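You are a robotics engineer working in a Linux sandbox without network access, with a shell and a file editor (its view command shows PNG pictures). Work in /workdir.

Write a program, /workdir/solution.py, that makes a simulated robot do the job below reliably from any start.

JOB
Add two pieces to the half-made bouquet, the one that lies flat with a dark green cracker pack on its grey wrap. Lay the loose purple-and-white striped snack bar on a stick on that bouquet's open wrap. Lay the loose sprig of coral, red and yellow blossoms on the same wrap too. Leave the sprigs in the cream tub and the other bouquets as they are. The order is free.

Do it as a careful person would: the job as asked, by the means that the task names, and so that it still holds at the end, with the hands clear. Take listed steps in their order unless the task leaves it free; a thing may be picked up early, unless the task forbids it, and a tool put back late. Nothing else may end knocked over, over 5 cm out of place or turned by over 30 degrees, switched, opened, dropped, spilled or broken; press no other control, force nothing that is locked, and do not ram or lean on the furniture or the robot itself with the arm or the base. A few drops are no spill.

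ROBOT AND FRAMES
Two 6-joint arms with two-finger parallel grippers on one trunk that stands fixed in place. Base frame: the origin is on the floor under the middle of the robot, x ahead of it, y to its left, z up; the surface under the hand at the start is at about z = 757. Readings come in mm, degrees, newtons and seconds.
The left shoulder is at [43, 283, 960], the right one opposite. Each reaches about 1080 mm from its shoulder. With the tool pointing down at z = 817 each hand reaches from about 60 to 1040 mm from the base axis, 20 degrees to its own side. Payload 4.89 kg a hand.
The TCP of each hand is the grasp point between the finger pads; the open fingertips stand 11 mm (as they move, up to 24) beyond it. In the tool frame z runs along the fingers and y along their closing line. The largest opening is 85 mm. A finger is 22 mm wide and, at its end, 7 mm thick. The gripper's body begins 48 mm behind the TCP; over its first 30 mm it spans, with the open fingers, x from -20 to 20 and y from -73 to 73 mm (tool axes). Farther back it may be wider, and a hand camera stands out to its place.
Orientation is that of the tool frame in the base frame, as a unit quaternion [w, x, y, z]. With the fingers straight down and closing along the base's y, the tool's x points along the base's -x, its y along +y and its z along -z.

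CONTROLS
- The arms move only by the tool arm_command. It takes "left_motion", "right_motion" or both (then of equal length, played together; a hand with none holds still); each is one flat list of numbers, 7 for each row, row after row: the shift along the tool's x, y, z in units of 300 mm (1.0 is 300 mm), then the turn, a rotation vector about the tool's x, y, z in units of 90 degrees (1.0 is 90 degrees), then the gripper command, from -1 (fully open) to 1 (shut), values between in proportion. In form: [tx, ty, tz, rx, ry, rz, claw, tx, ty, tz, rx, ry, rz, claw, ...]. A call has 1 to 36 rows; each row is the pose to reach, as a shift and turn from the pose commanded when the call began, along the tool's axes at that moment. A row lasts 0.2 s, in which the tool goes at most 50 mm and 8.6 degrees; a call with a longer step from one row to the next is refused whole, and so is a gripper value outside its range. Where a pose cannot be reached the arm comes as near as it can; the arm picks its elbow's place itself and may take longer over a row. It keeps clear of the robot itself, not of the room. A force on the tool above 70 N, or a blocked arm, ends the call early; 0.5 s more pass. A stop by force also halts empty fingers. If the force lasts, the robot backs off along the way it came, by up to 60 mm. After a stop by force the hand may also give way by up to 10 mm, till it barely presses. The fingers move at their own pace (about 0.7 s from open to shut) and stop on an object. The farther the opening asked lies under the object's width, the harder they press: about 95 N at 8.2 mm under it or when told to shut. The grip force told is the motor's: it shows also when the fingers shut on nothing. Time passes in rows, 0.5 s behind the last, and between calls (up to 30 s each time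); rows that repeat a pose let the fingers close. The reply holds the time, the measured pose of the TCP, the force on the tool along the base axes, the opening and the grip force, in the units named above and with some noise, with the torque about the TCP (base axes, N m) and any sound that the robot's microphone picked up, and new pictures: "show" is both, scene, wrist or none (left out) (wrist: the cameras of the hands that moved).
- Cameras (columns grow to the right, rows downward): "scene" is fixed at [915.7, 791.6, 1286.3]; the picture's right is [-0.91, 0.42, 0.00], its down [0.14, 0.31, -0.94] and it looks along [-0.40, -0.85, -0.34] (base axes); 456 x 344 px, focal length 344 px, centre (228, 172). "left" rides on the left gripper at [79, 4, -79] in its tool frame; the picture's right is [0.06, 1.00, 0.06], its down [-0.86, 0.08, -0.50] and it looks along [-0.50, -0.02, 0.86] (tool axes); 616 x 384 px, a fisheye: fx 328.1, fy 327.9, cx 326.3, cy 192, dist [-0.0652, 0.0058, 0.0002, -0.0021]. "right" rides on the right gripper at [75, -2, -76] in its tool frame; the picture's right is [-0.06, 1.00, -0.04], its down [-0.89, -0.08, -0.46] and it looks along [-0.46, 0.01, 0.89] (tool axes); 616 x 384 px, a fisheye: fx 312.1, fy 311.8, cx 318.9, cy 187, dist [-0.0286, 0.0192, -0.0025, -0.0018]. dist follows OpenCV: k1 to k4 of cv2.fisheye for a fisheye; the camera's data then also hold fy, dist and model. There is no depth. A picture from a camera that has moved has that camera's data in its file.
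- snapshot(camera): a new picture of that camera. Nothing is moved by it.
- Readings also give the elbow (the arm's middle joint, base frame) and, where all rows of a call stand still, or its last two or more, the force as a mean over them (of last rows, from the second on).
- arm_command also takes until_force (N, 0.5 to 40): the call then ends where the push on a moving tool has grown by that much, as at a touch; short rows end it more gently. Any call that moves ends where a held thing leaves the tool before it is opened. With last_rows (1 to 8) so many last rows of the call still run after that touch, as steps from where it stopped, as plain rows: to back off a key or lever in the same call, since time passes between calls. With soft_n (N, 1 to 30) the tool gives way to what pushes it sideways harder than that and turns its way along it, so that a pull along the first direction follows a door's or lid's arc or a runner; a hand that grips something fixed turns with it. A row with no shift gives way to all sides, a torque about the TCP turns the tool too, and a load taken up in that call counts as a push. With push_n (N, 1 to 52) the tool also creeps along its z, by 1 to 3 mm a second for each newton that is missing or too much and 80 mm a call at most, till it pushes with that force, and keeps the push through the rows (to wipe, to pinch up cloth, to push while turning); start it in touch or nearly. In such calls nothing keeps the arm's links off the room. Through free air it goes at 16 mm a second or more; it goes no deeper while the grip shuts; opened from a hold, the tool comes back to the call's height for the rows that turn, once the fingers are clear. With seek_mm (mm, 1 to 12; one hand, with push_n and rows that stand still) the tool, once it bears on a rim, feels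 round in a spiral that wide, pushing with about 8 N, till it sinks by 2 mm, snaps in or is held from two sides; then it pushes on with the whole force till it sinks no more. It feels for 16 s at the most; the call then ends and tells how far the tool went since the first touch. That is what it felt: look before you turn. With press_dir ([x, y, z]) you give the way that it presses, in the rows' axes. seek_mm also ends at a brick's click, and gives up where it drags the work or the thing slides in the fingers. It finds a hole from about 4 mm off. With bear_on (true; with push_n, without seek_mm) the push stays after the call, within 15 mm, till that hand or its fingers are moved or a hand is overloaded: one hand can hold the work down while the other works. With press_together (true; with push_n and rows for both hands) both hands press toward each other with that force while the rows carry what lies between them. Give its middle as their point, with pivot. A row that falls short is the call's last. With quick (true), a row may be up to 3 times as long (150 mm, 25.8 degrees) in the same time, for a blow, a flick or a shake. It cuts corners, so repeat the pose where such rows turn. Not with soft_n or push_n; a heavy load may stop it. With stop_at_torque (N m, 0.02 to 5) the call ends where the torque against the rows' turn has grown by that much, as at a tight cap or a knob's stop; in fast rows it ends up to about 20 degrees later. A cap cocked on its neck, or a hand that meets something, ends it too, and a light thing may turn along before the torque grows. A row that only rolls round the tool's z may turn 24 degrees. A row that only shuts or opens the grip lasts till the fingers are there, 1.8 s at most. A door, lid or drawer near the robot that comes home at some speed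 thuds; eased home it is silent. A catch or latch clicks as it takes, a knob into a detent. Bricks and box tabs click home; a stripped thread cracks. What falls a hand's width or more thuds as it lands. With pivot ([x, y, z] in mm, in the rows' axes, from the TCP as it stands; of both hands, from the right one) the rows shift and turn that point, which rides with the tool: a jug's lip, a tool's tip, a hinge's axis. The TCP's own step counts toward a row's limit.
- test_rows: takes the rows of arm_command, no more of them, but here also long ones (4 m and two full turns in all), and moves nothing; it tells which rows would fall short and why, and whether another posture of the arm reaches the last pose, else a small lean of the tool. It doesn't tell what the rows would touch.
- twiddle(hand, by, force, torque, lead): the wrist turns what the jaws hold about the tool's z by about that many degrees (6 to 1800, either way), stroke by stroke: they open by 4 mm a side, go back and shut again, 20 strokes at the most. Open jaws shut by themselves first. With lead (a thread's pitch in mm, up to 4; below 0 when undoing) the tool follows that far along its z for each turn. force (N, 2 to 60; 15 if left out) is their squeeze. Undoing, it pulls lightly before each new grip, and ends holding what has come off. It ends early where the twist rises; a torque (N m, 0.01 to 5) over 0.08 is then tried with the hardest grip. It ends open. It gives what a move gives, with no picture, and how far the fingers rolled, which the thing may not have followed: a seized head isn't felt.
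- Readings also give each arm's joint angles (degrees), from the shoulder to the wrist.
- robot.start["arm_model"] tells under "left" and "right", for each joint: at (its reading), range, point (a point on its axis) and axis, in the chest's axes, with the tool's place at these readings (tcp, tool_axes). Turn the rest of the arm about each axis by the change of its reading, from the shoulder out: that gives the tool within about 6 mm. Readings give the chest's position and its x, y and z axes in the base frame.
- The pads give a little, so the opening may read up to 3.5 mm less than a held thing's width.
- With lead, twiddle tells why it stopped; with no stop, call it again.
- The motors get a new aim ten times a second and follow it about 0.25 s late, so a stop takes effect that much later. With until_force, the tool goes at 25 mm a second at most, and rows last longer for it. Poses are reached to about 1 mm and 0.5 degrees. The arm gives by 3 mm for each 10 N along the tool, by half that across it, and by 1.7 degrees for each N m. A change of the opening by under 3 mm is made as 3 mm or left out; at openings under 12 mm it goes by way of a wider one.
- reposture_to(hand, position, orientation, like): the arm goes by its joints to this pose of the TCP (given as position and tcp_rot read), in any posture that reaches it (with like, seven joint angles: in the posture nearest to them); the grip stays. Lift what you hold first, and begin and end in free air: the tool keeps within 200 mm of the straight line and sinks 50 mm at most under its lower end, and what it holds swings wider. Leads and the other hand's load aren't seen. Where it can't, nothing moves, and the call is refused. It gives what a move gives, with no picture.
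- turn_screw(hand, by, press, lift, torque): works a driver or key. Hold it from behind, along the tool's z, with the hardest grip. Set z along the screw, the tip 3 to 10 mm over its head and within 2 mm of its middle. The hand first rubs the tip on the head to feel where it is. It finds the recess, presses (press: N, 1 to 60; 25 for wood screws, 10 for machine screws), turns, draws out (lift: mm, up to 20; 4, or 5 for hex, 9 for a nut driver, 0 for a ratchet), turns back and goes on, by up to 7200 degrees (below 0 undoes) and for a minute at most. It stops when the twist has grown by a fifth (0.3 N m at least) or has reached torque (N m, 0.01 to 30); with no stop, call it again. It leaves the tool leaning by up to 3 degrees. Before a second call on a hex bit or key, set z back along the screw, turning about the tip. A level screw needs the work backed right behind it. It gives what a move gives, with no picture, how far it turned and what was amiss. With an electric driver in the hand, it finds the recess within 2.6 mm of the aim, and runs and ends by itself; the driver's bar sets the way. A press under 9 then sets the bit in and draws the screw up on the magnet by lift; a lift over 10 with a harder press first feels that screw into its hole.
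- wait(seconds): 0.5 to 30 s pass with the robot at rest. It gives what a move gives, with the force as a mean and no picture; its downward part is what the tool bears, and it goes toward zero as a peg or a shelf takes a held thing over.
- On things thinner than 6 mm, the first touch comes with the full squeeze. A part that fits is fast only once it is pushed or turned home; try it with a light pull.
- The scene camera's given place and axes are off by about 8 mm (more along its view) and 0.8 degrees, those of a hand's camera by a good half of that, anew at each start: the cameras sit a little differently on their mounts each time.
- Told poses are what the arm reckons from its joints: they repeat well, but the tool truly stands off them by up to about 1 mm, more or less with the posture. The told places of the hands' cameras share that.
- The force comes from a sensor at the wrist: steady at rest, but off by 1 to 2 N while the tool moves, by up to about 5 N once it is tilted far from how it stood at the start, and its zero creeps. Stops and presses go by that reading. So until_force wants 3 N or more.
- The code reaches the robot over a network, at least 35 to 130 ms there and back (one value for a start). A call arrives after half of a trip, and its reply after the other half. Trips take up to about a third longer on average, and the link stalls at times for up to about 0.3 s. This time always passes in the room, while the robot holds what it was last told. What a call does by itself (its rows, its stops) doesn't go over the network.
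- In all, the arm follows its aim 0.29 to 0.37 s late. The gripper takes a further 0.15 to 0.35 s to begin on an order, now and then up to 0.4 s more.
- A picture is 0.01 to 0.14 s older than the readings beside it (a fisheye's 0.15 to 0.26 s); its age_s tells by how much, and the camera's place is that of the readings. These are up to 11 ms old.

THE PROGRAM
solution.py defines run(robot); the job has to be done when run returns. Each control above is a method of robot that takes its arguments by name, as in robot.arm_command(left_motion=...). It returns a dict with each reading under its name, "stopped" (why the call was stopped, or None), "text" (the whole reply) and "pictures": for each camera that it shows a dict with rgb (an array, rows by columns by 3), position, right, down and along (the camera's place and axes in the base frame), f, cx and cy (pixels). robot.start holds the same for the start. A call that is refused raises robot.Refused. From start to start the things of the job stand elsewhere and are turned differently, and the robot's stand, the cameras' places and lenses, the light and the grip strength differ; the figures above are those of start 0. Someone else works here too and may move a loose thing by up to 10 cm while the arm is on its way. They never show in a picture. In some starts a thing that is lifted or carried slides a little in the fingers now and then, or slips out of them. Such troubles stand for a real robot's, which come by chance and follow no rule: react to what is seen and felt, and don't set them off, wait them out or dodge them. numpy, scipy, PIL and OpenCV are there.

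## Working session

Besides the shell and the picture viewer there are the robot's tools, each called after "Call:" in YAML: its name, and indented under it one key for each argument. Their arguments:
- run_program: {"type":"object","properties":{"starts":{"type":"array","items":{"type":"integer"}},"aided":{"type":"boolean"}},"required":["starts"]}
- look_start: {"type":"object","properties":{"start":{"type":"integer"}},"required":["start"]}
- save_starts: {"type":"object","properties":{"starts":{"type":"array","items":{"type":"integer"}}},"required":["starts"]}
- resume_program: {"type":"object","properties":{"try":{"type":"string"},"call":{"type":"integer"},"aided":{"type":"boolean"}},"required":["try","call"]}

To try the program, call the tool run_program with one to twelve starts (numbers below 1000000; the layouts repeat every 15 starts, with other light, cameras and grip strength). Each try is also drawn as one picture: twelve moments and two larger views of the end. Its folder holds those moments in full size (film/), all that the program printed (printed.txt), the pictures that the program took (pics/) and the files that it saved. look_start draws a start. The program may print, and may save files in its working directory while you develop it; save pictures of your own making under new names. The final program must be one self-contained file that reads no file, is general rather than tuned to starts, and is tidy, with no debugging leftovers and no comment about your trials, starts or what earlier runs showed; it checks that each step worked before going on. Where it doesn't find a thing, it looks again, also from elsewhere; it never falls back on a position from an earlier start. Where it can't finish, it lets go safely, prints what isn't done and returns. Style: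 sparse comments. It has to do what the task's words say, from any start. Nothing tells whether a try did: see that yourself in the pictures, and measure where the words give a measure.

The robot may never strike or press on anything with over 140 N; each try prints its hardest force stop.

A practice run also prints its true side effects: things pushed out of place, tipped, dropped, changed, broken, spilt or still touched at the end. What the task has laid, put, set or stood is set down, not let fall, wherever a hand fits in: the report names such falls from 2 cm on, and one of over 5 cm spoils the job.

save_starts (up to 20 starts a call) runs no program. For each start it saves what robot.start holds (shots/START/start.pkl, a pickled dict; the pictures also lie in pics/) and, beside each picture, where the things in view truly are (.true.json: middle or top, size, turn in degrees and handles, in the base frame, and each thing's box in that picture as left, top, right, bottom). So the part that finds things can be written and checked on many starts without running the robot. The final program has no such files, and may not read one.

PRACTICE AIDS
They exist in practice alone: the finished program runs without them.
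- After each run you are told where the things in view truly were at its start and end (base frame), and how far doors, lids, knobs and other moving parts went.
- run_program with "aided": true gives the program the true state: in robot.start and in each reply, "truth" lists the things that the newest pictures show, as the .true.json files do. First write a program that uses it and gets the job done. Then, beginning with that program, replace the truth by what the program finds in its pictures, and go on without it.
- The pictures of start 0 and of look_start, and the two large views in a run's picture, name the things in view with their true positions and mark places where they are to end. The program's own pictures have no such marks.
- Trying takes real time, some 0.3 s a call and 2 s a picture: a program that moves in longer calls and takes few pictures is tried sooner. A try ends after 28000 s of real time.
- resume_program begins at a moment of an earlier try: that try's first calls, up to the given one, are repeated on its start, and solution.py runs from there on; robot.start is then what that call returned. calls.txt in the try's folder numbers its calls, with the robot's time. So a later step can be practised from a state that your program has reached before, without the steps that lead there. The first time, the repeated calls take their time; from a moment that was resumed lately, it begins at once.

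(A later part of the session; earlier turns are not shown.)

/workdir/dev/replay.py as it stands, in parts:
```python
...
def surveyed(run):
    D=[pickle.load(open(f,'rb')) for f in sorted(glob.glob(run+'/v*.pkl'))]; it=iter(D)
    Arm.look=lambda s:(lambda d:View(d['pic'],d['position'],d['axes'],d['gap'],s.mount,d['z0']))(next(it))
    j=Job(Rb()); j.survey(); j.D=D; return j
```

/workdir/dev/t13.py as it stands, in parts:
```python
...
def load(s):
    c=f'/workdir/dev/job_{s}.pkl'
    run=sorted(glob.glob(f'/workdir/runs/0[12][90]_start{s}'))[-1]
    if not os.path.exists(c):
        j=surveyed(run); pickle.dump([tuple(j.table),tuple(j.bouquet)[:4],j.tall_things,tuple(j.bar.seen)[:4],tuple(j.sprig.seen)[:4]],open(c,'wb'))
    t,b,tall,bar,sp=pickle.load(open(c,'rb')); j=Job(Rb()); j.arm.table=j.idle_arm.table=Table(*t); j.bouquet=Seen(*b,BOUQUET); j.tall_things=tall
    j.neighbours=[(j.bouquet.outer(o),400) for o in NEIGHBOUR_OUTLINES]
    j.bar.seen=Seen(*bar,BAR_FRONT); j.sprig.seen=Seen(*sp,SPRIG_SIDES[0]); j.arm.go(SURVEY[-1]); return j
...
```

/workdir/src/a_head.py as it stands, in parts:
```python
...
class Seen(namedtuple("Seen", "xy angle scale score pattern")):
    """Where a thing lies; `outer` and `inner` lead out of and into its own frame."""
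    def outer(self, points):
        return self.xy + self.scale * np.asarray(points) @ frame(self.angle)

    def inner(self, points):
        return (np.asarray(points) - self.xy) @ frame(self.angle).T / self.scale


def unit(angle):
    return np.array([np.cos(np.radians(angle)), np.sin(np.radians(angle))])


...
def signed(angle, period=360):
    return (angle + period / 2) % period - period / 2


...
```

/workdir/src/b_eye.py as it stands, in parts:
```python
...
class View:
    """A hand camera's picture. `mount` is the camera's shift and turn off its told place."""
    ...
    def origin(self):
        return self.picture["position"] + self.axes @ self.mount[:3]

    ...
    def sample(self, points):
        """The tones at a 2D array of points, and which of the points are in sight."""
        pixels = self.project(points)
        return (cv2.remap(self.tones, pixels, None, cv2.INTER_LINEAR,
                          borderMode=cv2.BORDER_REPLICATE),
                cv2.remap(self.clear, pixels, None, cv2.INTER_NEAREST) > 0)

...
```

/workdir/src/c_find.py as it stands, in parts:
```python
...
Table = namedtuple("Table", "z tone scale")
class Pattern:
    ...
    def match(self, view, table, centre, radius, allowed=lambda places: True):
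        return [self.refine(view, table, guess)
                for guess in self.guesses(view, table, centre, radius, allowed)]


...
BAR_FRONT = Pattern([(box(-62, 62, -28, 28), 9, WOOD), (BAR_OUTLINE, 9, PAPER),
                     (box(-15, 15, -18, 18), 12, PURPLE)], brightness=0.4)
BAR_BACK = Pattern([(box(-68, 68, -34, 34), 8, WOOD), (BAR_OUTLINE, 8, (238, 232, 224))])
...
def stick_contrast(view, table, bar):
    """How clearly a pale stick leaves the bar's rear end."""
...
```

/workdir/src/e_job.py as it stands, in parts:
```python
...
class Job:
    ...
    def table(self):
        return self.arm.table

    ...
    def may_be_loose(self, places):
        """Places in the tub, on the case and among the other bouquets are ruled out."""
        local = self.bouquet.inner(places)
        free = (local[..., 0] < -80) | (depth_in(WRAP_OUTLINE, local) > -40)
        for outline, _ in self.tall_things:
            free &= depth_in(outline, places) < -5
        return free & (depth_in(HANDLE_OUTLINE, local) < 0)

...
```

View /workdir/t.png

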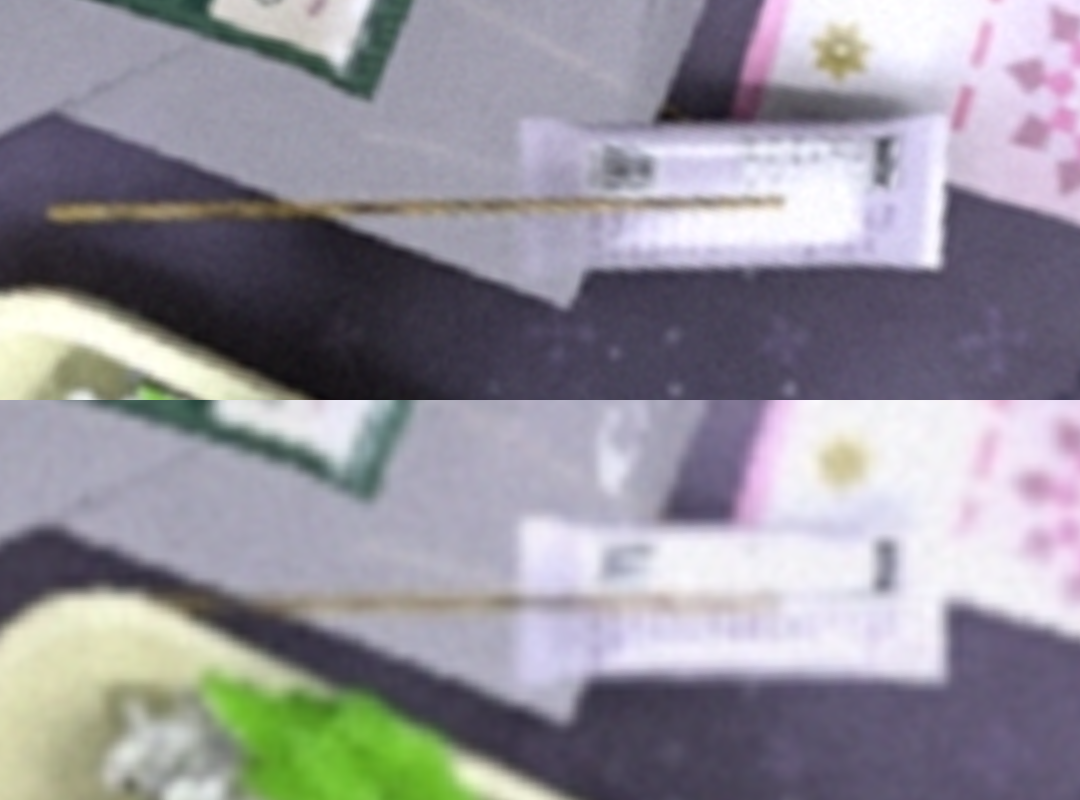

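```bash
cd /workdir && grep -n "def jaws" -A8 src/d_arm.py && cat > dev/t18.py <<'E'
# collects bar candidates of stored views, with labels
exec(open('/workdir/dev/replay.py').read())
for run in sys.argv[1:]:
    j=surveyed('/workdir/runs/'+run); fs=sorted(glob.glob('/workdir/runs/'+run+'/v*.pkl')); out=[]
    for k,(f,d) in enumerate(zip(fs,j.D)):
        if d['pic']['f']!=j.D[0]['pic']['f'] or k>28: continue
        tag=f.split('/')[-1][4:-4]
        if tag in('bring',) or (tag in('aim','grip') and k>7): continue
        v=View(d['pic'],d['position'],d['axes'],d['gap'],j.arm.mount,j.table.z); t=d['truth'].get('coconut bar on a stick')
        tb=j.table._replace(z=j.table.z+14*(tag=='inspect'))
        for n,p in enumerate((BAR_FRONT,BAR_BACK)):
            for fit in p.match(v,tb,v.origin[:2],380,j.may_be_loose):
                out.append((f,n,tuple(fit)[:4],tuple(tb),j.arm.mount.copy(),t,bool(j.may_be_loose(fit.xy)),j.bouquet.inner(fit.xy)))
    pickle.dump(out,open(f'/workdir/dev/cand_{run}.pkl','wb'))
E
(python3 dev/t18.py 031_start2003 031_start2000 031_start2001 031_start2004 031_start2005 030_start1053 & python3 dev/t18.py 031_start2006 031_start2007 031_start2008 031_start2009 030_start1021 030_start1037 030_start8; wait); ls dev/cand*
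```

```text
182:    def jaws(self, gap):
183-        """The fingers grow longer as they close; the hand rises by as much."""
184-        pose, before = self.pose, self.asked_gap
185-        self.asked_gap = float(np.clip(gap, 0, FULL_GAP))
186-        rise = max(tip_rise(before, pose.lean) - tip_rise(self.asked_gap, pose.lean), 0)
187-        row = [*map(float, rise * self.measured()[1][2] / 300), 0.0, 0.0, 0.0, self.claw()]
188-        self.state = self.robot.arm_command(**{self.side + "_motion": row * 2})
189-
190-    def holds(self):
dev/cand_030_start1021.pkl
dev/cand_030_start1037.pkl
dev/cand_030_start1053.pkl
dev/cand_030_start8.pkl
dev/cand_031_start2000.pkl
dev/cand_031_start2001.pkl
dev/cand_031_start2003.pkl
dev/cand_031_start2004.pkl
dev/cand_031_start2005.pkl
dev/cand_031_start2006.pkl
dev/cand_031_start2007.pkl
dev/cand_031_start2008.pkl
dev/cand_031_start2009.pkl
```

```bash
cd /workdir && cat > dev/t19.py <<'E'
exec(open('/workdir/dev/replay.py').read())
def stick(view, table, bar, front=-60, cap=0.07, w=(0,1,1)):
    along, aside = np.meshgrid(np.arange(-156, front, 3), np.arange(-22, 23))
    points = np.dstack([bar.outer(np.dstack([along, aside])), np.full(along.shape, table.z + 6)])
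    found, clear = view.sample(points)
    tan = cv2.blur(found @ np.float32(w), (3, 1))
    ridge = np.clip((tan[6:-6] - np.maximum(tan[:-12], tan[12:])) / cap, 0, 1)
    ridge[:, ~clear[14:-14].all(0)] = 0.4
    ends = np.array(list(product(range(len(ridge)), repeat=2)))
    lines = np.int32(np.linspace(*ends.T, ridge.shape[1]).T + 0.5)
    return ridge[lines, np.arange(ridge.shape[1])].mean(1).max()
R=[];V={}
for c in sorted(glob.glob('dev/cand_*.pkl')):
    for f,n,fit,tb,m,t,ok,loc in pickle.load(open(c,'rb')):
        if f not in V: d=pickle.load(open(f,'rb')); V={f:View(d['pic'],d['position'],d['axes'],d['gap'],m,tb[0])}
        s=Seen(*fit,(BAR_FRONT,BAR_BACK)[n]); tb=Table(*tb)
        if not ok or s.score<0.3: continue
        c0=np.array(t['centre'][:2])+54*tb.scale*unit(t['yaw']+90); flipped='2003' in f and int(f.split('/')[-1][1:3])>=16
        if flipped: c0=np.array([821,-92])+47*unit(219)
        dist=np.linalg.norm(s.xy-c0); true=dist<16
        if 16<=dist<60: continue
        ways=[s,s._replace(angle=s.angle+180)]
        if true and abs(signed(s.angle-(219 if flipped else t['yaw']+90)))>90: ways=ways[::-1]
        old=[stick_contrast(V[f],tb,w) for w in ways]; new=[stick(V[f],tb,w,(-60,6)[n]) for w in ways]
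        cls=('flip' if flipped else 'wrap' if np.linalg.norm(loc)<100 else 'table') if true else 'false'
        R.append((cls,n,s.score,*old,*new,f[14:-4],np.int32(loc)))
for cls in ('table','wrap','flip','false'):
    for n in (0,1):
        A=[r for r in R if r[:2]==(cls,n)]
        if not A: continue
        X=np.array([r[2:7] for r in A]); print(cls,n,len(A),*[np.round(np.percentile(X[:,k],[0,10,50,90,100]),2) for k in (0,1,3,4)], 'wrongdir',(X[:,2]>X[:,1]).sum(),(X[:,4]>X[:,3]).sum())
        if cls=='false':
            for r in sorted(A,key=lambda r:-r[2]-0.5*max(r[5:7]))[:10]: print('    ',np.round(r[2:7],2),*r[7:])
        if cls=='flip':
            for r in A: print('    ',np.round(r[2:7],2),*r[7:])
E
python3 dev/t19.py
```

```text
table 0 60 [0.66 0.79 0.93 0.95 0.96] [0.1  0.17 0.37 0.52 0.64] [0.4  0.52 1.   1.   1.  ] [0.01 0.02 0.14 0.4  0.59] wrongdir 0 1
table 1 90 [0.41 0.71 0.87 0.94 0.95] [0.1  0.27 0.38 0.53 0.63] [0.24 0.46 0.65 0.67 0.73] [0.01 0.02 0.06 0.25 0.4 ] wrongdir 0 0
wrap 0 24 [0.63 0.79 0.81 0.84 0.85] [0.04 0.05 0.09 0.15 0.16] [0.99 1.   1.   1.   1.  ] [0.   0.01 0.07 0.3  0.41] wrongdir 0 0
wrap 1 2 [0.7  0.71 0.72 0.73 0.74] [0.12 0.13 0.15 0.17 0.17] [0.7  0.7  0.71 0.73 0.73] [0.03 0.03 0.03 0.04 0.04] wrongdir 0 0
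flip 0 3 [0.54 0.54 0.55 0.56 0.56] [0.01 0.01 0.01 0.02 0.02] [1. 1. 1. 1. 1.] [0.08 0.1  0.17 0.17 0.17] wrongdir 3 0
     [0.54 0.01 0.04 1.   0.08] 031_start2003/v16_search [-113   33]
     [0.55 0.02 0.03 1.   0.17] 031_start2003/v28_inspect [-114   31]
     [0.56 0.01 0.03 1.   0.17] 031_start2003/v29_search [-116   32]
flip 1 6 [0.77 0.77 0.8  0.82 0.82] [0.   0.   0.01 0.01 0.01] [0.32 0.64 0.98 1.   1.  ] [0.08 0.11 0.19 0.24 0.26] wrongdir 6 0
     [0.79 0.01 0.03 1.   0.22] 031_start2003/v16_search [-115   32]
     [0.81 0.   0.03 0.96 0.15] 031_start2003/v16_search [-133   24]
     [0.77 0.   0.03 0.32 0.08] 031_start2003/v21_search [-136   24]
     [0.81 0.01 0.02 0.98 0.2 ] 031_start2003/v28_inspect [-131   23]
     [0.82 0.01 0.04 0.98 0.18] 031_start2003/v29_search [-136   22]
     [0.78 0.01 0.01 1.   0.26] 031_start2003/v29_search [-117   31]
false 0 218 [0.31 0.45 0.55 0.65 0.78] [-0.07 -0.    0.03  0.1   0.48] [0.   0.02 0.19 0.4  0.62] [0.   0.02 0.14 0.4  0.66] wrongdir 80 97
     [0.7  0.1  0.02 0.36 0.59] 031_start2001/v05_look_round [-119 -129]
     [0.73 0.1  0.   0.4  0.01] 030_start1053/v04_look_round [-119   -6]
     [0.67 0.28 0.01 0.47 0.15] 031_start2008/v09_inspect [-131  -56]
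     [0.69 0.1  0.15 0.4  0.34] 031_start2008/v13_inspect [-111  -17]
     [0.69 0.02 0.05 0.39 0.33] 030_start1053/v12_inspect [-110  -28]
     [0.69 0.1  0.02 0.4  0.06] 031_start2004/v13_inspect [-113   -5]
     [ 0.65  0.08 -0.01  0.15  0.48] 031_start2008/v02_look_round [-740  270]
     [0.69 0.1  0.01 0.39 0.33] 030_start1053/v04_look_round [-150   36]
     [0.68 0.1  0.02 0.4  0.35] 030_start8/v04_look_round [-117 -130]
     [0.65 0.04 0.03 0.35 0.45] 031_start2001/v12_inspect [-107  -35]
false 1 250 [0.32 0.6  0.71 0.81 0.88] [-0.09 -0.    0.01  0.1   0.17] [0.01 0.02 0.16 0.35 0.48] [0.   0.02 0.13 0.33 0.54] wrongdir 116 106
     [0.87 0.03 0.02 0.28 0.11] 031_start2005/v06_aim [-622  627]
     [0.83 0.01 0.1  0.32 0.33] 031_start2003/v29_search [-165  -47]
     [ 0.86  0.04 -0.07  0.25  0.11] 031_start2005/v06_aim [-602  683]
     [0.78 0.1  0.1  0.34 0.41] 030_start1021/v15_inspect [-132  -42]
     [0.79 0.17 0.1  0.1  0.38] 031_start2003/v05_look_round [-144 -158]
     [0.78 0.1  0.01 0.39 0.14] 031_start2009/v05_look_round [-175  -20]
     [0.81 0.1  0.01 0.31 0.31] 031_start2003/v28_inspect [-162  -45]
     [0.85 0.07 0.01 0.19 0.1 ] 031_start2005/v08_search [-617  646]
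     [0.68 0.   0.1  0.02 0.54] 031_start2001/v05_look_round [-131 -180]
     [0.75 0.1  0.1  0.33 0.4 ] 030_start1021/v09_inspect [-131  -43]
```

```bash
cd /workdir && wc -l src/*.py dev/hook.py && cat src/a_head.py src/b_eye.py src/c_find.py
```

```text
   68 src/a_head.py
  101 src/b_eye.py
  205 src/c_find.py
  208 src/d_arm.py
  433 src/e_job.py
   40 dev/hook.py
 1055 total
"""Lay the loose snack bar and the loose blossom sprig on the half-made bouquet.

Lengths are in mm and angles in degrees, in the base frame unless noted.
"""
from collections import namedtuple
from itertools import chain, combinations, product, takewhile

import cv2
import numpy as np
from scipy.ndimage import maximum_filter1d
from scipy.optimize import least_squares, minimize
from scipy.signal import fftconvolve
from scipy.spatial import ConvexHull
from scipy.spatial.transform import Rotation

# x, y: the grip point; z: the lowest corner of the shut fingers.
# The fingers lean towards the heading, with the camera on their upper side.
Pose = namedtuple("Pose", "x y z heading lean")


class GiveUp(Exception):
    pass


class Seen(namedtuple("Seen", "xy angle scale score pattern")):
    """Where a thing lies; `outer` and `inner` lead out of and into its own frame."""

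    def outer(self, points):
        return self.xy + self.scale * np.asarray(points) @ frame(self.angle)

    def inner(self, points):
        return (np.asarray(points) - self.xy) @ frame(self.angle).T / self.scale


def unit(angle):
    return np.array([np.cos(np.radians(angle)), np.sin(np.radians(angle))])


def frame(angle):
    """Rows are the forward and the leftward axis of a level frame."""
    return np.array([unit(angle), unit(angle + 90)])


def bearing(vector):
    return float(np.degrees(np.arctan2(vector[1], vector[0])))


def signed(angle, period=360):
    return (angle + period / 2) % period - period / 2


def box(back, front, right, left):
    return [(back, right), (front, right), (front, left), (back, left)]


def depth_in(outline, points):
    """How far the points lie inside the outline's convex hull, negative outside."""
    edges = ConvexHull(outline).equations
    return -(np.asarray(points) @ edges[:, :2].T + edges[:, 2]).max(-1)


def grid(centre, z, radius, cell):
    """Points of a level square; columns run along x and rows along y."""
    steps = cell * np.arange(-(radius // cell), radius // cell + 1)
    x, y = np.meshgrid(centre[0] + steps, centre[1] + steps)
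    return np.dstack([x, y, np.full(x.shape, z)])


# ---------------------------------------------------------------- camera

TABLE_RANGE = (600.0, 860.0)
SOFTNESS = 2.2


def tones(rgb):
    """Log brightness, red over green and green over blue."""
    red, green, blue = np.moveaxis(np.log(np.float32(rgb) + 12), -1, 0)
    return np.stack([(red + green + blue) / 3, red - green, green - blue], -1)


class View:
    """A hand camera's picture. `mount` is the camera's shift and turn off its told place."""

    def __init__(self, picture, position, axes, gap, mount, table_z):
        self.picture, self.axes, self.mount = picture, axes, mount
        blur = SOFTNESS * picture["f"] / (self.origin[2] - table_z)
        self.tones = cv2.GaussianBlur(tones(picture["rgb"]), (0, 0), blur)
        self.clear = np.ones(self.tones.shape[:2], np.uint8)
        for side in (-1, 1):
            finger = product((-13, 13), (gap / 2 - 3, gap / 2 + 12), (-25, 25 - tip_rise(gap, 0)))
            links = product((-20, 20), (gap / 2 - 12, gap / 2 + 36), (-45, -24))
            for corners in (finger, links):
                self.hide(position + np.array(list(corners)) * (1, side, 1) @ axes.T)

    def hide(self, corners):
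        outline = cv2.convexHull(np.int32(self.project(corners)))
        cv2.fillConvexPoly(self.clear, outline, 0)

    @property
    def origin(self):
        return self.picture["position"] + self.axes @ self.mount[:3]

    def project(self, points):
        lens = self.picture
        told = np.array([lens["right"], lens["down"], lens["along"]]).T
        turn = Rotation.from_rotvec(self.mount[3:], degrees=True).as_matrix()
        local = (points - self.origin) @ (self.axes @ turn @ self.axes.T @ told)
        aside = np.hypot(local[..., 0], local[..., 1]) + 1e-9
        angle = np.minimum(np.arctan2(aside, local[..., 2]), 1.4)
        bent = angle * np.polyval([*lens["dist"][::-1], 1], angle ** 2)
        flat = local[..., :2] * (bent / aside)[..., None]
        return np.float32(flat * (lens["f"], lens["fy"]) + (lens["cx"], lens["cy"]))

    def sample(self, points):
        """The tones at a 2D array of points, and which of the points are in sight."""
        pixels = self.project(points)
        return (cv2.remap(self.tones, pixels, None, cv2.INTER_LINEAR,
                          borderMode=cv2.BORDER_REPLICATE),
                cv2.remap(self.clear, pixels, None, cv2.INTER_NEAREST) > 0)

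    def features(self):
        """Rays, in tool axes, to striking spots of the picture, and their descriptors."""
        points = grid(self.origin, self.origin[2] - 300, 440, 1)
        grey = cv2.cvtColor(self.picture["rgb"], cv2.COLOR_RGB2GRAY)
        grey = cv2.normalize(cv2.GaussianBlur(grey, (0, 0), 0.8), None, 0, 255, cv2.NORM_MINMAX)
        grey = cv2.remap(grey, self.project(points), None, cv2.INTER_LINEAR)
        mask = cv2.erode(np.uint8(self.sample(points)[1]), np.ones((13, 13), np.uint8))
        spots, looks = cv2.SIFT_create(contrastThreshold=0.02).detectAndCompute(grey, mask)
        rays = np.array([points[0, 0] + (*spot.pt, 0) - self.origin for spot in spots])
        return rays / np.linalg.norm(rays, axis=1, keepdims=True) @ self.axes, looks


def calibrate(views):
    """The camera's mount error and the table's height, from spots that several views share."""
    pairs = []
    for one, other in combinations([(view, *view.features()) for view in views], 2):
        (view_a, rays_a, looks_a), (view_b, rays_b, looks_b) = one, other
        for best, second in cv2.BFMatcher().knnMatch(looks_a, looks_b, k=2):
            if best.distance < 0.7 * second.distance:
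                pairs.append(((rays_a[best.queryIdx], rays_b[best.trainIdx]),
                              (view_a.axes, view_b.axes), (view_a.origin, view_b.origin)))
    if len(pairs) < 30:
        raise GiveUp("the pictures show too little of the table")
    rays, axes, origins = map(np.array, zip(*pairs))

    def meet(mount):
        turn = Rotation.from_rotvec(mount[3:], degrees=True).as_matrix()
        ray_a, ray_b = np.einsum("nkij,nkj->kni", axes, rays @ turn.T)
        from_a, from_b = np.swapaxes(origins + axes @ mount[:3], 0, 1)
        across = np.cross(ray_a, ray_b)
        across /= np.linalg.norm(across, axis=1, keepdims=True)
        far_a, far_b, miss = np.linalg.solve(np.stack([ray_a, -ray_b, across], -1),
                                             (from_b - from_a)[..., None])[..., 0].T
        return from_a[:, 2] + far_a * ray_a[:, 2], 600 * miss / np.hypot(far_a, far_b)

    def misfit(mount):
        return np.concatenate([meet(mount)[1], mount[:3] / 5, mount[3:] / 0.5])

    mount = np.zeros(6)
    for slack in (6, 1):
        mount = least_squares(misfit, mount, loss="cauchy", f_scale=slack).x
    heights, misses = meet(mount)
    heights = heights[(abs(misses) < 2) & (heights > TABLE_RANGE[0]) & (heights < TABLE_RANGE[1])]
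    if len(heights) < 10:
        raise GiveUp("the table's height was not found")
    level = abs(heights[:, None] - heights) < 3
    return mount, float(np.median(heights[level[level.sum(1).argmax()]]))


# --------------------------------------------------------- finding things

WOOD, MAT, WRAP, BLUSH = (92, 82, 76), (112, 96, 114), (172, 156, 150), (220, 197, 184)
PAPER, PURPLE = (203, 212, 203), (150, 118, 142)
CORAL, RED, YELLOW, LEAF = (215, 115, 95), (200, 48, 45), (200, 170, 50), (92, 130, 50)
FAINT_STICK = 0.1
GROUND_RANGE = (-0.8, -0.3, -0.2), (0.25, 0.05, 0.05)

# z: the height of the top; tone: how the camera sees its wood; scale: the size of things.
Table = namedtuple("Table", "z tone scale")


class Pattern:
    """A thing's look from above, painted from patches of (outline, height, colour).

    A patch of WOOD stands for any dark ground.
    """

    def __init__(self, patches, cell=4, brightness=1.0, in_sight=0.55):
        self.cell, self.in_sight = cell, in_sight
        self.weights = np.float32([brightness, 1.3, 1.0])
        self.radius = int(max(np.hypot(*np.transpose(patch[0])).max() for patch in patches)) + 1
        canvas = np.zeros((2 * self.radius + 1, 2 * self.radius + 1, 6), np.float32)
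        for outline, height, rgb in patches:
            mask = np.zeros(canvas.shape[:2], np.uint8)
            cv2.fillPoly(mask, [np.int32(np.round(outline)) + self.radius], 1)
            canvas[mask > 0] = (*(tones(rgb) - tones(WOOD)), rgb == WOOD, height, 1)
        rows, columns = np.multiply(np.nonzero(canvas[::cell // 2, ::cell // 2, 5]), cell // 2)
        soft = cv2.GaussianBlur(canvas, (0, 0), SOFTNESS)[rows, columns]
        soft /= soft[:, 5:]
        self.points = np.column_stack([columns, rows]) - self.radius
        self.tones, self.heights = self.weights * soft[:, :3], soft[:, 4]
        self.leeway = [soft[:, 3:4] * self.weights * limit for limit in GROUND_RANGE]

    @staticmethod
    def likeness(painted, mean, square, cross):
        """1 for a perfect match, from the moments of the tones that were seen."""
        offset = ((mean - painted.mean(0)) ** 2).sum(-1)
        return (2 * cross - 0.3 * offset) / (square - (mean ** 2).sum(-1) + painted.var(0).sum())

    def score(self, view, table, seen):
        points = np.column_stack([seen.outer(self.points), table.z + table.scale * self.heights])
        found, clear = view.sample(points[None])
        if clear.mean() < self.in_sight:
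            return -1.0
        found = self.weights * (found - table.tone)
        found -= np.clip(found - self.tones, *self.leeway)
        found, painted = found[clear], self.tones[clear[0]]
        cross = (found * (painted - painted.mean(0))).sum(1).mean()
        likeness = self.likeness(painted, found.mean(0), (found ** 2).sum(1).mean(), cross)
        return likeness - 0.2 * (1 - clear.mean()) - 2 * np.log(seen.scale / table.scale) ** 2

    def guesses(self, view, table, centre, radius, allowed):
        reach = int(self.radius * table.scale / self.cell) + 1
        points = grid(centre, table.z + self.heights.mean(), radius + reach * self.cell, self.cell)
        found, clear = view.sample(points)
        found = self.weights * (found - table.tone) * clear[..., None]
        layers = np.dstack([found, (found ** 2).sum(-1), found])
        paint = np.column_stack([np.ones((len(self.tones), 4)), self.tones - self.tones.mean(0)])
        angles, scores = np.arange(0, 360, 12), []
        for angle in angles:
            cells = np.int32(np.round(reach - self.points @ frame(angle) * table.scale / self.cell))
            kernel = np.zeros((2 * reach + 1, 2 * reach + 1, 7), np.float32)
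            np.add.at(kernel, (cells[:, 1], cells[:, 0]), paint / len(paint))
            sums = fftconvolve(layers, kernel, "same", axes=(0, 1))
            scores.append(self.likeness(self.tones, sums[..., :3], sums[..., 3],
                                        sums[..., 4:].sum(-1)))
        places = points[..., :2]
        wanted = (np.linalg.norm(places - centre, axis=-1) <= radius) & allowed(places)
        best = np.where(wanted, np.max(scores, 0), -1)
        for _ in range(3):
            row, column = np.unravel_index(best.argmax(), best.shape)
            if best[row, column] < 0.2:
                return
            angle = angles[np.argmax([score[row, column] for score in scores])]
            yield Seen(places[row, column], angle, table.scale, 0, self)
            best[np.linalg.norm(places - places[row, column], axis=-1) < 25] = -1

    def refine(self, view, table, guess):
        def moved(change):
            return guess._replace(xy=guess.xy + change[:2], angle=guess.angle + change[2],
                                  scale=guess.scale * np.exp(change[3] / 100))

        simplex = np.vstack([np.zeros(4), 4 * np.eye(4)])
        fit = minimize(lambda change: -self.score(view, table, moved(change)), simplex[0],
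                       method="Nelder-Mead",
                       options={"initial_simplex": simplex, "xatol": 0.3, "fatol": 0.002})
        return moved(fit.x)._replace(score=-fit.fun)

    def match(self, view, table, centre, radius, allowed=lambda places: True):
        return [self.refine(view, table, guess)
                for guess in self.guesses(view, table, centre, radius, allowed)]


def best_of(fits, least):
    return max((fit for fit in fits if fit.score >= least), key=lambda fit: fit.score, default=None)


def disc(x, y, radius):
    return [(x, y) + radius * unit(angle) for angle in range(0, 360, 30)]


def sprig_side(side):
    spots = [(5, 0, 56, WOOD), (6, -15, 11, LEAF), (-14, -25, 8, LEAF), (-30, -19, 7, LEAF),
             (31, 0, 19, CORAL), (47, -4, 7, YELLOW), (24, 25, 9, YELLOW), (0, 23, 8, YELLOW),
             (-27, 22, 9, RED), (13, 17, 8, RED), (-5, 8, 7, RED)]
    return Pattern([(disc(x, side * y, radius), 17, rgb) for x, y, radius, rgb in spots],
                   brightness=0.0)


BAR_OUTLINE, BAR_SEAM = box(-53, 53, -19, 19), (-44, 0)
BAR_FRONT = Pattern([(box(-62, 62, -28, 28), 9, WOOD), (BAR_OUTLINE, 9, PAPER),
                     (box(-15, 15, -18, 18), 12, PURPLE)], brightness=0.4)
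BAR_BACK = Pattern([(box(-68, 68, -34, 34), 8, WOOD), (BAR_OUTLINE, 8, (238, 232, 224))])
SPRIG_SIDES = [sprig_side(1), sprig_side(-1)]

WRAP_OUTLINE = [(-107, 68), (25, 78), (48, 99), (147, 90), (80, -17), (65, -106), (-22, -104),
                (-105, -28)]
HANDLE_OUTLINE = [(-135, -80), (-75, -20), (-42, -60), (-101, -118)]
# The tub and the upright bouquets beside it, in the same frame.
TUB_BESIDE = (-112, 184)
NEIGHBOUR_OUTLINES = [[(68, -105), (105, -35), (200, 50), (400, 50), (400, -200), (110, -200)],
                      [(-55, -250), (-30, -170), (400, -150), (400, -600), (-55, -600)]]
BOUQUET = Pattern([
    ([(-122, 10), (-122, 82), (20, 90), (20, 10)], 4, MAT),
    (WRAP_OUTLINE, 5, WRAP),
    ([(-60, -58), (-30, -54), (80, -17), (65, -106), (-22, -104)], 11, BLUSH),
    (HANDLE_OUTLINE, 30, BLUSH),
    ([(-100, -47), (-91, -43), (-58, -80), (-66, -88), (-88, -80)], 35, (135, 60, 135)),
    ([(-40, 42), (67, 54), (74, -17), (-36, -27)], 11, (60, 85, 58)),
    ([(-30, 38), (4, 41), (8, -16), (-26, -20)], 14, (220, 208, 188)),
    ([(13, 30), (35, 33), (36, 44), (54, 45), (59, -10), (40, -13), (38, -6), (16, -5)], 14,
     (195, 175, 125)),
], cell=6, in_sight=0.3)

CASE_OUTLINE, TUB_OUTLINE = box(-82, 82, -51, 51), box(-124, 124, -92, 92)
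CASE = Pattern([(box(-92, 92, -61, 61), 67, WOOD), (CASE_OUTLINE, 67, (232, 226, 215)),
                (box(-71, 71, -40, 41), 67, (136, 122, 114)),
                (box(-47, 49, -9, 23), 72, (235, 120, 70)),
                (box(-38, 40, -9, 13), 67, (136, 122, 114))], cell=6)
TUB = Pattern([(box(-145, 145, -112, 80), 94, MAT), (TUB_OUTLINE, 94, (232, 225, 180)),
               (box(-116, 116, -84, 84), 94, (180, 170, 115)),
               (disc(0, -20, 58), 45, (95, 135, 52))], cell=8, in_sight=0.75)


def stick_contrast(view, table, bar):
    """How clearly a pale stick leaves the bar's rear end."""
    along, aside = np.meshgrid(np.arange(-140, -62, 2), np.arange(-16, 17))
    points = np.dstack([bar.outer(np.dstack([along, aside])), np.full(along.shape, table.z + 4)])
    found, clear = view.sample(points)
    pale = cv2.blur(found[..., 0] + found[..., 2], (5, 1))[:, clear[8:-8].all(0)]
    if pale.shape[1] < 8:
        return FAINT_STICK
    return np.median((pale[6:-6] - np.maximum(pale[:-12], pale[12:])).max(0))


class Piece:
    """`height` and `width` are as it lies and as it is held; it is let go at `release_height`."""

    def __init__(self):
        self.seen, self.laid, self.failed_grasps = None, False, []


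class Bar(Piece):
    """Its frame lies in the middle of the packet and points away from the stick."""
    name = "snack bar"
    outline = [*product((54, 0, -54), (20, -20)), *product(range(-164, -54, 27), (0,))]
    core = [(35, 0), (-35, 0)]
    height, width, grip_at, release_height = 22, 39.5, 0, 20
    open_gap, first_gap = 60, 35.5

    @staticmethod
    def fits(view, table, *region):
        for pattern, handicap in ((BAR_FRONT, 0.0), (BAR_BACK, 0.25)):
            for fit in pattern.match(view, table, *region):
                ways = [fit, fit._replace(angle=fit.angle + 180)]
                sticks = [stick_contrast(view, table, way) for way in ways]
                bonus = min(max(sticks) - FAINT_STICK, 0.2)
                yield ways[np.argmax(sticks)]._replace(score=fit.score + bonus - handicap - 0.1)

    @staticmethod
    def spots(head_first):
        """Where the grip point may come to lie in the bouquet's frame, best first."""
        if head_first:
            return [(ahead, 17) for ahead in range(28, 3, -4)]
        return [(ahead, 8) for ahead in range(-8, -41, -4)]


class Sprig(Piece):
    """Its frame points from the stem to the coral blossom."""
    name = "blossom sprig"
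    outline = [(54, 0), (30, 33), (-15, 38), (-60, 20), (-60, -20), (-15, -38), (30, -33)]
    core = [(0, 0), (20, 0)]
    height, width, grip_at, release_height = 34, 24, 8, 16
    open_gap, first_gap = 85, 30

    @staticmethod
    def fits(view, table, *region):
        return [fit for side in SPRIG_SIDES for fit in side.match(view, table, *region)]

    @staticmethod
    def spots(head_first):
        return [((6 if head_first else 0) - short, -40) for short in range(0, 61, 4)]
```

```bash
cd /workdir && cat src/d_arm.py
```

```text
# ------------------------------------------------------------------ arms

FULL_GAP = 85.0
TOUCH_FORCE, GRIP_FORCE = 4.0, 20.0
ROW_STEP, ROW_TURN = 45.0, 8.0
HAND_LENGTH, WRIST_LINK, WRIST_OFFSET = 242.0, 100.0, 134.0
MIN_STRETCH, MAX_STRETCH, SHOULDER_ROOM = 215.0, 811.0, 275.0
ROLL_MARGIN = 10.0
TURNING_SPOT = (450.0, 20.0)


def tool_axes(pose):
    turn = Rotation.from_euler("ZYX", [pose.heading, -pose.lean, 180], degrees=True)
    return turn.as_matrix()


def tcp_offset(heading, lean):
    cos, sin = unit(lean)
    return np.append(-12 * sin * unit(heading), 24 * cos + 11 * sin)


def tcp(pose):
    return np.array(pose[:3]) + tcp_offset(pose.heading, pose.lean)


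def wrist_at(pose):
    return tcp(pose) - HAND_LENGTH * tool_axes(pose)[:, 2]


def apart(one, other):
    """The shift and the turn between two poses."""
    return (np.linalg.norm(tcp(one) - tcp(other)),
            np.hypot(signed(one.heading - other.heading), one.lean - other.lean))


def tip_rise(gap, lean):
    """How much higher the fingertips stand at this opening than when shut."""
    return (57 - np.sqrt(57 ** 2 - (gap / 2 - 5.5) ** 2)) * unit(lean)[0]


def hand_points(pose, gap):
    """Outer corners of the fingers, the gripper's body and the camera."""
    half = np.array([(-11, gap / 2 + 8, 24), (11, gap / 2 + 8, 20), (-20, gap / 2 + 26, -25),
                     (20, gap / 2 + 26, -25), (-20, gap / 4 + 52, -50), (-42, 42, -85),
                     (-45, 42, -140), (-45, 42, -200), (105, 30, -75)])
    return tcp(pose) + np.vstack([half, half * (1, -1, 1)]) @ tool_axes(pose).T


class Arm:
    def __init__(self, robot, side):
        self.robot, self.side = robot, side
        self.state = robot.start
        self.asked_gap = FULL_GAP
        self.mount, self.table = np.zeros(6), None
        self.shoulder = np.add(robot.start["chest position"],
                               robot.start["arm_model"][side]["point"][0])

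    def mirrored(self, pose):
        """This arm's counterpart of a pose of the right arm."""
        return pose if self.side == "right" else pose._replace(y=-pose.y, heading=-pose.heading)

    @property
    def gap(self):
        return self.state[self.side + "_finger_gap"]

    @property
    def grip_force(self):
        return self.state[self.side + "_finger_force"]

    def measured(self):
        axes = Rotation.from_quat(np.roll(self.state[self.side + "_tcp_rot"], -1)).as_matrix()
        return np.array(self.state[self.side + "_position"], float), axes

    @property
    def pose(self):
        position, axes = self.measured()
        heading = bearing(axes[:, 1]) + 90
        lean = bearing([-axes[2, 2], axes[:2, 2] @ unit(heading)])
        return Pose(*(position - tcp_offset(heading, lean)), heading, lean)

    def posture(self, pose):
        """The bearing of the arm's plane and the distance from shoulder to wrist."""
        wrist = wrist_at(pose) - self.shoulder
        skew = np.degrees(np.arcsin(min(1.0, WRIST_OFFSET / np.hypot(*wrist[:2]))))
        plane = bearing(wrist) + (skew if self.side == "left" else -skew)
        normal = np.append(unit(plane + 90), 0)
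        link = np.cross(tool_axes(pose)[:, 2], normal)
        joint = wrist - (wrist @ normal) * normal - WRIST_LINK * link / np.linalg.norm(link)
        return plane, np.linalg.norm(joint)

    def slack(self, *poses):
        """How far the poses lie within reach and clear of the other arm; negative if not."""
        stretches = [self.posture(pose)[1] for pose in poses]
        other = self.shoulder[:2] * (1, -1)
        room = min(np.linalg.norm(wrist_at(pose)[:2] - other) for pose in poses)
        return min(min(stretches) - MIN_STRETCH, MAX_STRETCH - max(stretches), room - SHOULDER_ROOM)

    def roll(self, pose):
        return (pose.heading - self.posture(pose)[0]) % 360

    def unwound(self, pose):
        """The same pose, its heading counted on from the end of the wrist's roll."""
        return pose._replace(heading=self.posture(pose)[0] + self.roll(pose))

    def within_roll(self, pose):
        plane = self.posture(pose)[0]
        roll = np.clip(pose.heading - plane, ROLL_MARGIN, 360 - ROLL_MARGIN)
        return pose._replace(heading=plane + roll)

    def line(self, waypoints, step, turn):
        """Evenly spaced poses on straight lines from the hand through the waypoints."""
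        corners = np.array([self.unwound(pose) for pose in (self.pose, *waypoints)])
        for last, goal in zip(corners, corners[1:]):
            change = goal - last
            size = max(np.linalg.norm(change[:3]) / step, np.linalg.norm(change[3:]) / turn)
            yield from map(Pose._make, np.linspace(last, goal, int(size) + 2)[1:])

    def path(self, waypoints, step):
        """One pose for each row of a command."""
        poses = [self.pose]
        latest = poses[0]
        for pose in map(self.within_roll, self.line(waypoints, step / 8, 1)):
            if np.any(np.greater(apart(pose, poses[-1]), (step, ROW_TURN))):
                poses.append(latest)
            latest = pose
        return poses[1:] + [latest]

    def rows(self, poses):
        position, axes = self.measured()
        rows, last = [], np.zeros(3)
        for pose in poses:
            turn = Rotation.from_matrix(axes.T @ tool_axes(pose)).as_rotvec(degrees=True)
            if np.linalg.norm(last) > 90 and turn @ last < 0:  # past half a turn
                turn *= 1 - 360 / np.linalg.norm(turn)
            rows += [*(axes.T @ (tcp(pose) - position) / 300), *(turn / 90), self.claw()]
            last = turn
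        return {self.side + "_motion": [float(value) for value in rows]}

    def claw(self):
        return float(1 - 2 * self.asked_gap / FULL_GAP)

    def can_follow(self, waypoints):
        """Asks the robot about the way, as far as less than a full turn leads."""
        heading = self.unwound(self.pose).heading
        poses = takewhile(lambda pose: abs(pose.heading - heading) < 335,
                          map(self.within_roll, self.line(waypoints, 120, 25)))
        try:
            reply = self.robot.test_rows(**self.rows(poses))
        except self.robot.Refused:
            return False
        return "every row is in reach" in reply["text"]

    def route(self, *waypoints):
        """The waypoints, if need be after a turn where the arm has room; None if out of reach."""
        spot = waypoints[0]._replace(x=TURNING_SPOT[0], y=TURNING_SPOT[1])
        plane = self.posture(spot._replace(lean=0))[0]
        detour = [spot._replace(heading=plane + np.clip(self.roll(pose), 30, 330))
                  for pose in (self.pose, waypoints[0])]
        return next(filter(self.can_follow, ([*waypoints], [*detour, *waypoints])), None)

    def go(self, *waypoints, step=ROW_STEP, **options):
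        """True if the hand came to the last waypoint without a stop."""
        poses = self.path(waypoints, step)
        for first in range(0, max(len(poses) - 1, 1), 35):
            part = poses[first:first + 36]
            self.state = self.robot.arm_command(**self.rows(part), **options)
            if self.state["stopped"] or np.any(np.greater(apart(self.pose, part[-1]), (10, 4))):
                return False
        return True

    def go_to_height(self, z, **options):
        return self.go(self.pose._replace(z=z), **options)

    def rise_to(self, z, **options):
        return self.pose.z > z - 3 or self.go_to_height(z, **options)

    def feel_down(self, z, step=2.5):
        """True if the hand touched something on its way down to z."""
        self.go_to_height(z, step=step, until_force=TOUCH_FORCE)
        return bool(self.state["stopped"])

    def jaws(self, gap):
        """The fingers grow longer as they close; the hand rises by as much."""
        pose, before = self.pose, self.asked_gap
        self.asked_gap = float(np.clip(gap, 0, FULL_GAP))
        rise = max(tip_rise(before, pose.lean) - tip_rise(self.asked_gap, pose.lean), 0)
        row = [*map(float, rise * self.measured()[1][2] / 300), 0.0, 0.0, 0.0, self.claw()]
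        self.state = self.robot.arm_command(**{self.side + "_motion": row * 2})

    def holds(self):
        return self.gap > self.asked_gap and self.grip_force > 7

    def squeeze(self, narrowest, force=GRIP_FORCE):
        """Closes step by step until the jaws press gently; True if they hold something."""
        while self.grip_force < force and self.asked_gap > max(narrowest, 16):
            self.jaws(self.asked_gap - 3.1)
        return self.holds()

    def still_holds(self):
        return self.squeeze(self.asked_gap - 4.5, 0.6 * GRIP_FORCE)

    def look(self):
        table_z = self.table.z if self.table else np.mean(TABLE_RANGE)
        self.state = self.robot.wait(seconds=0.5)
        picture = self.robot.snapshot(camera=self.side)["pictures"][self.side]
        return View(picture, *self.measured(), self.gap, self.mount, table_z)
```

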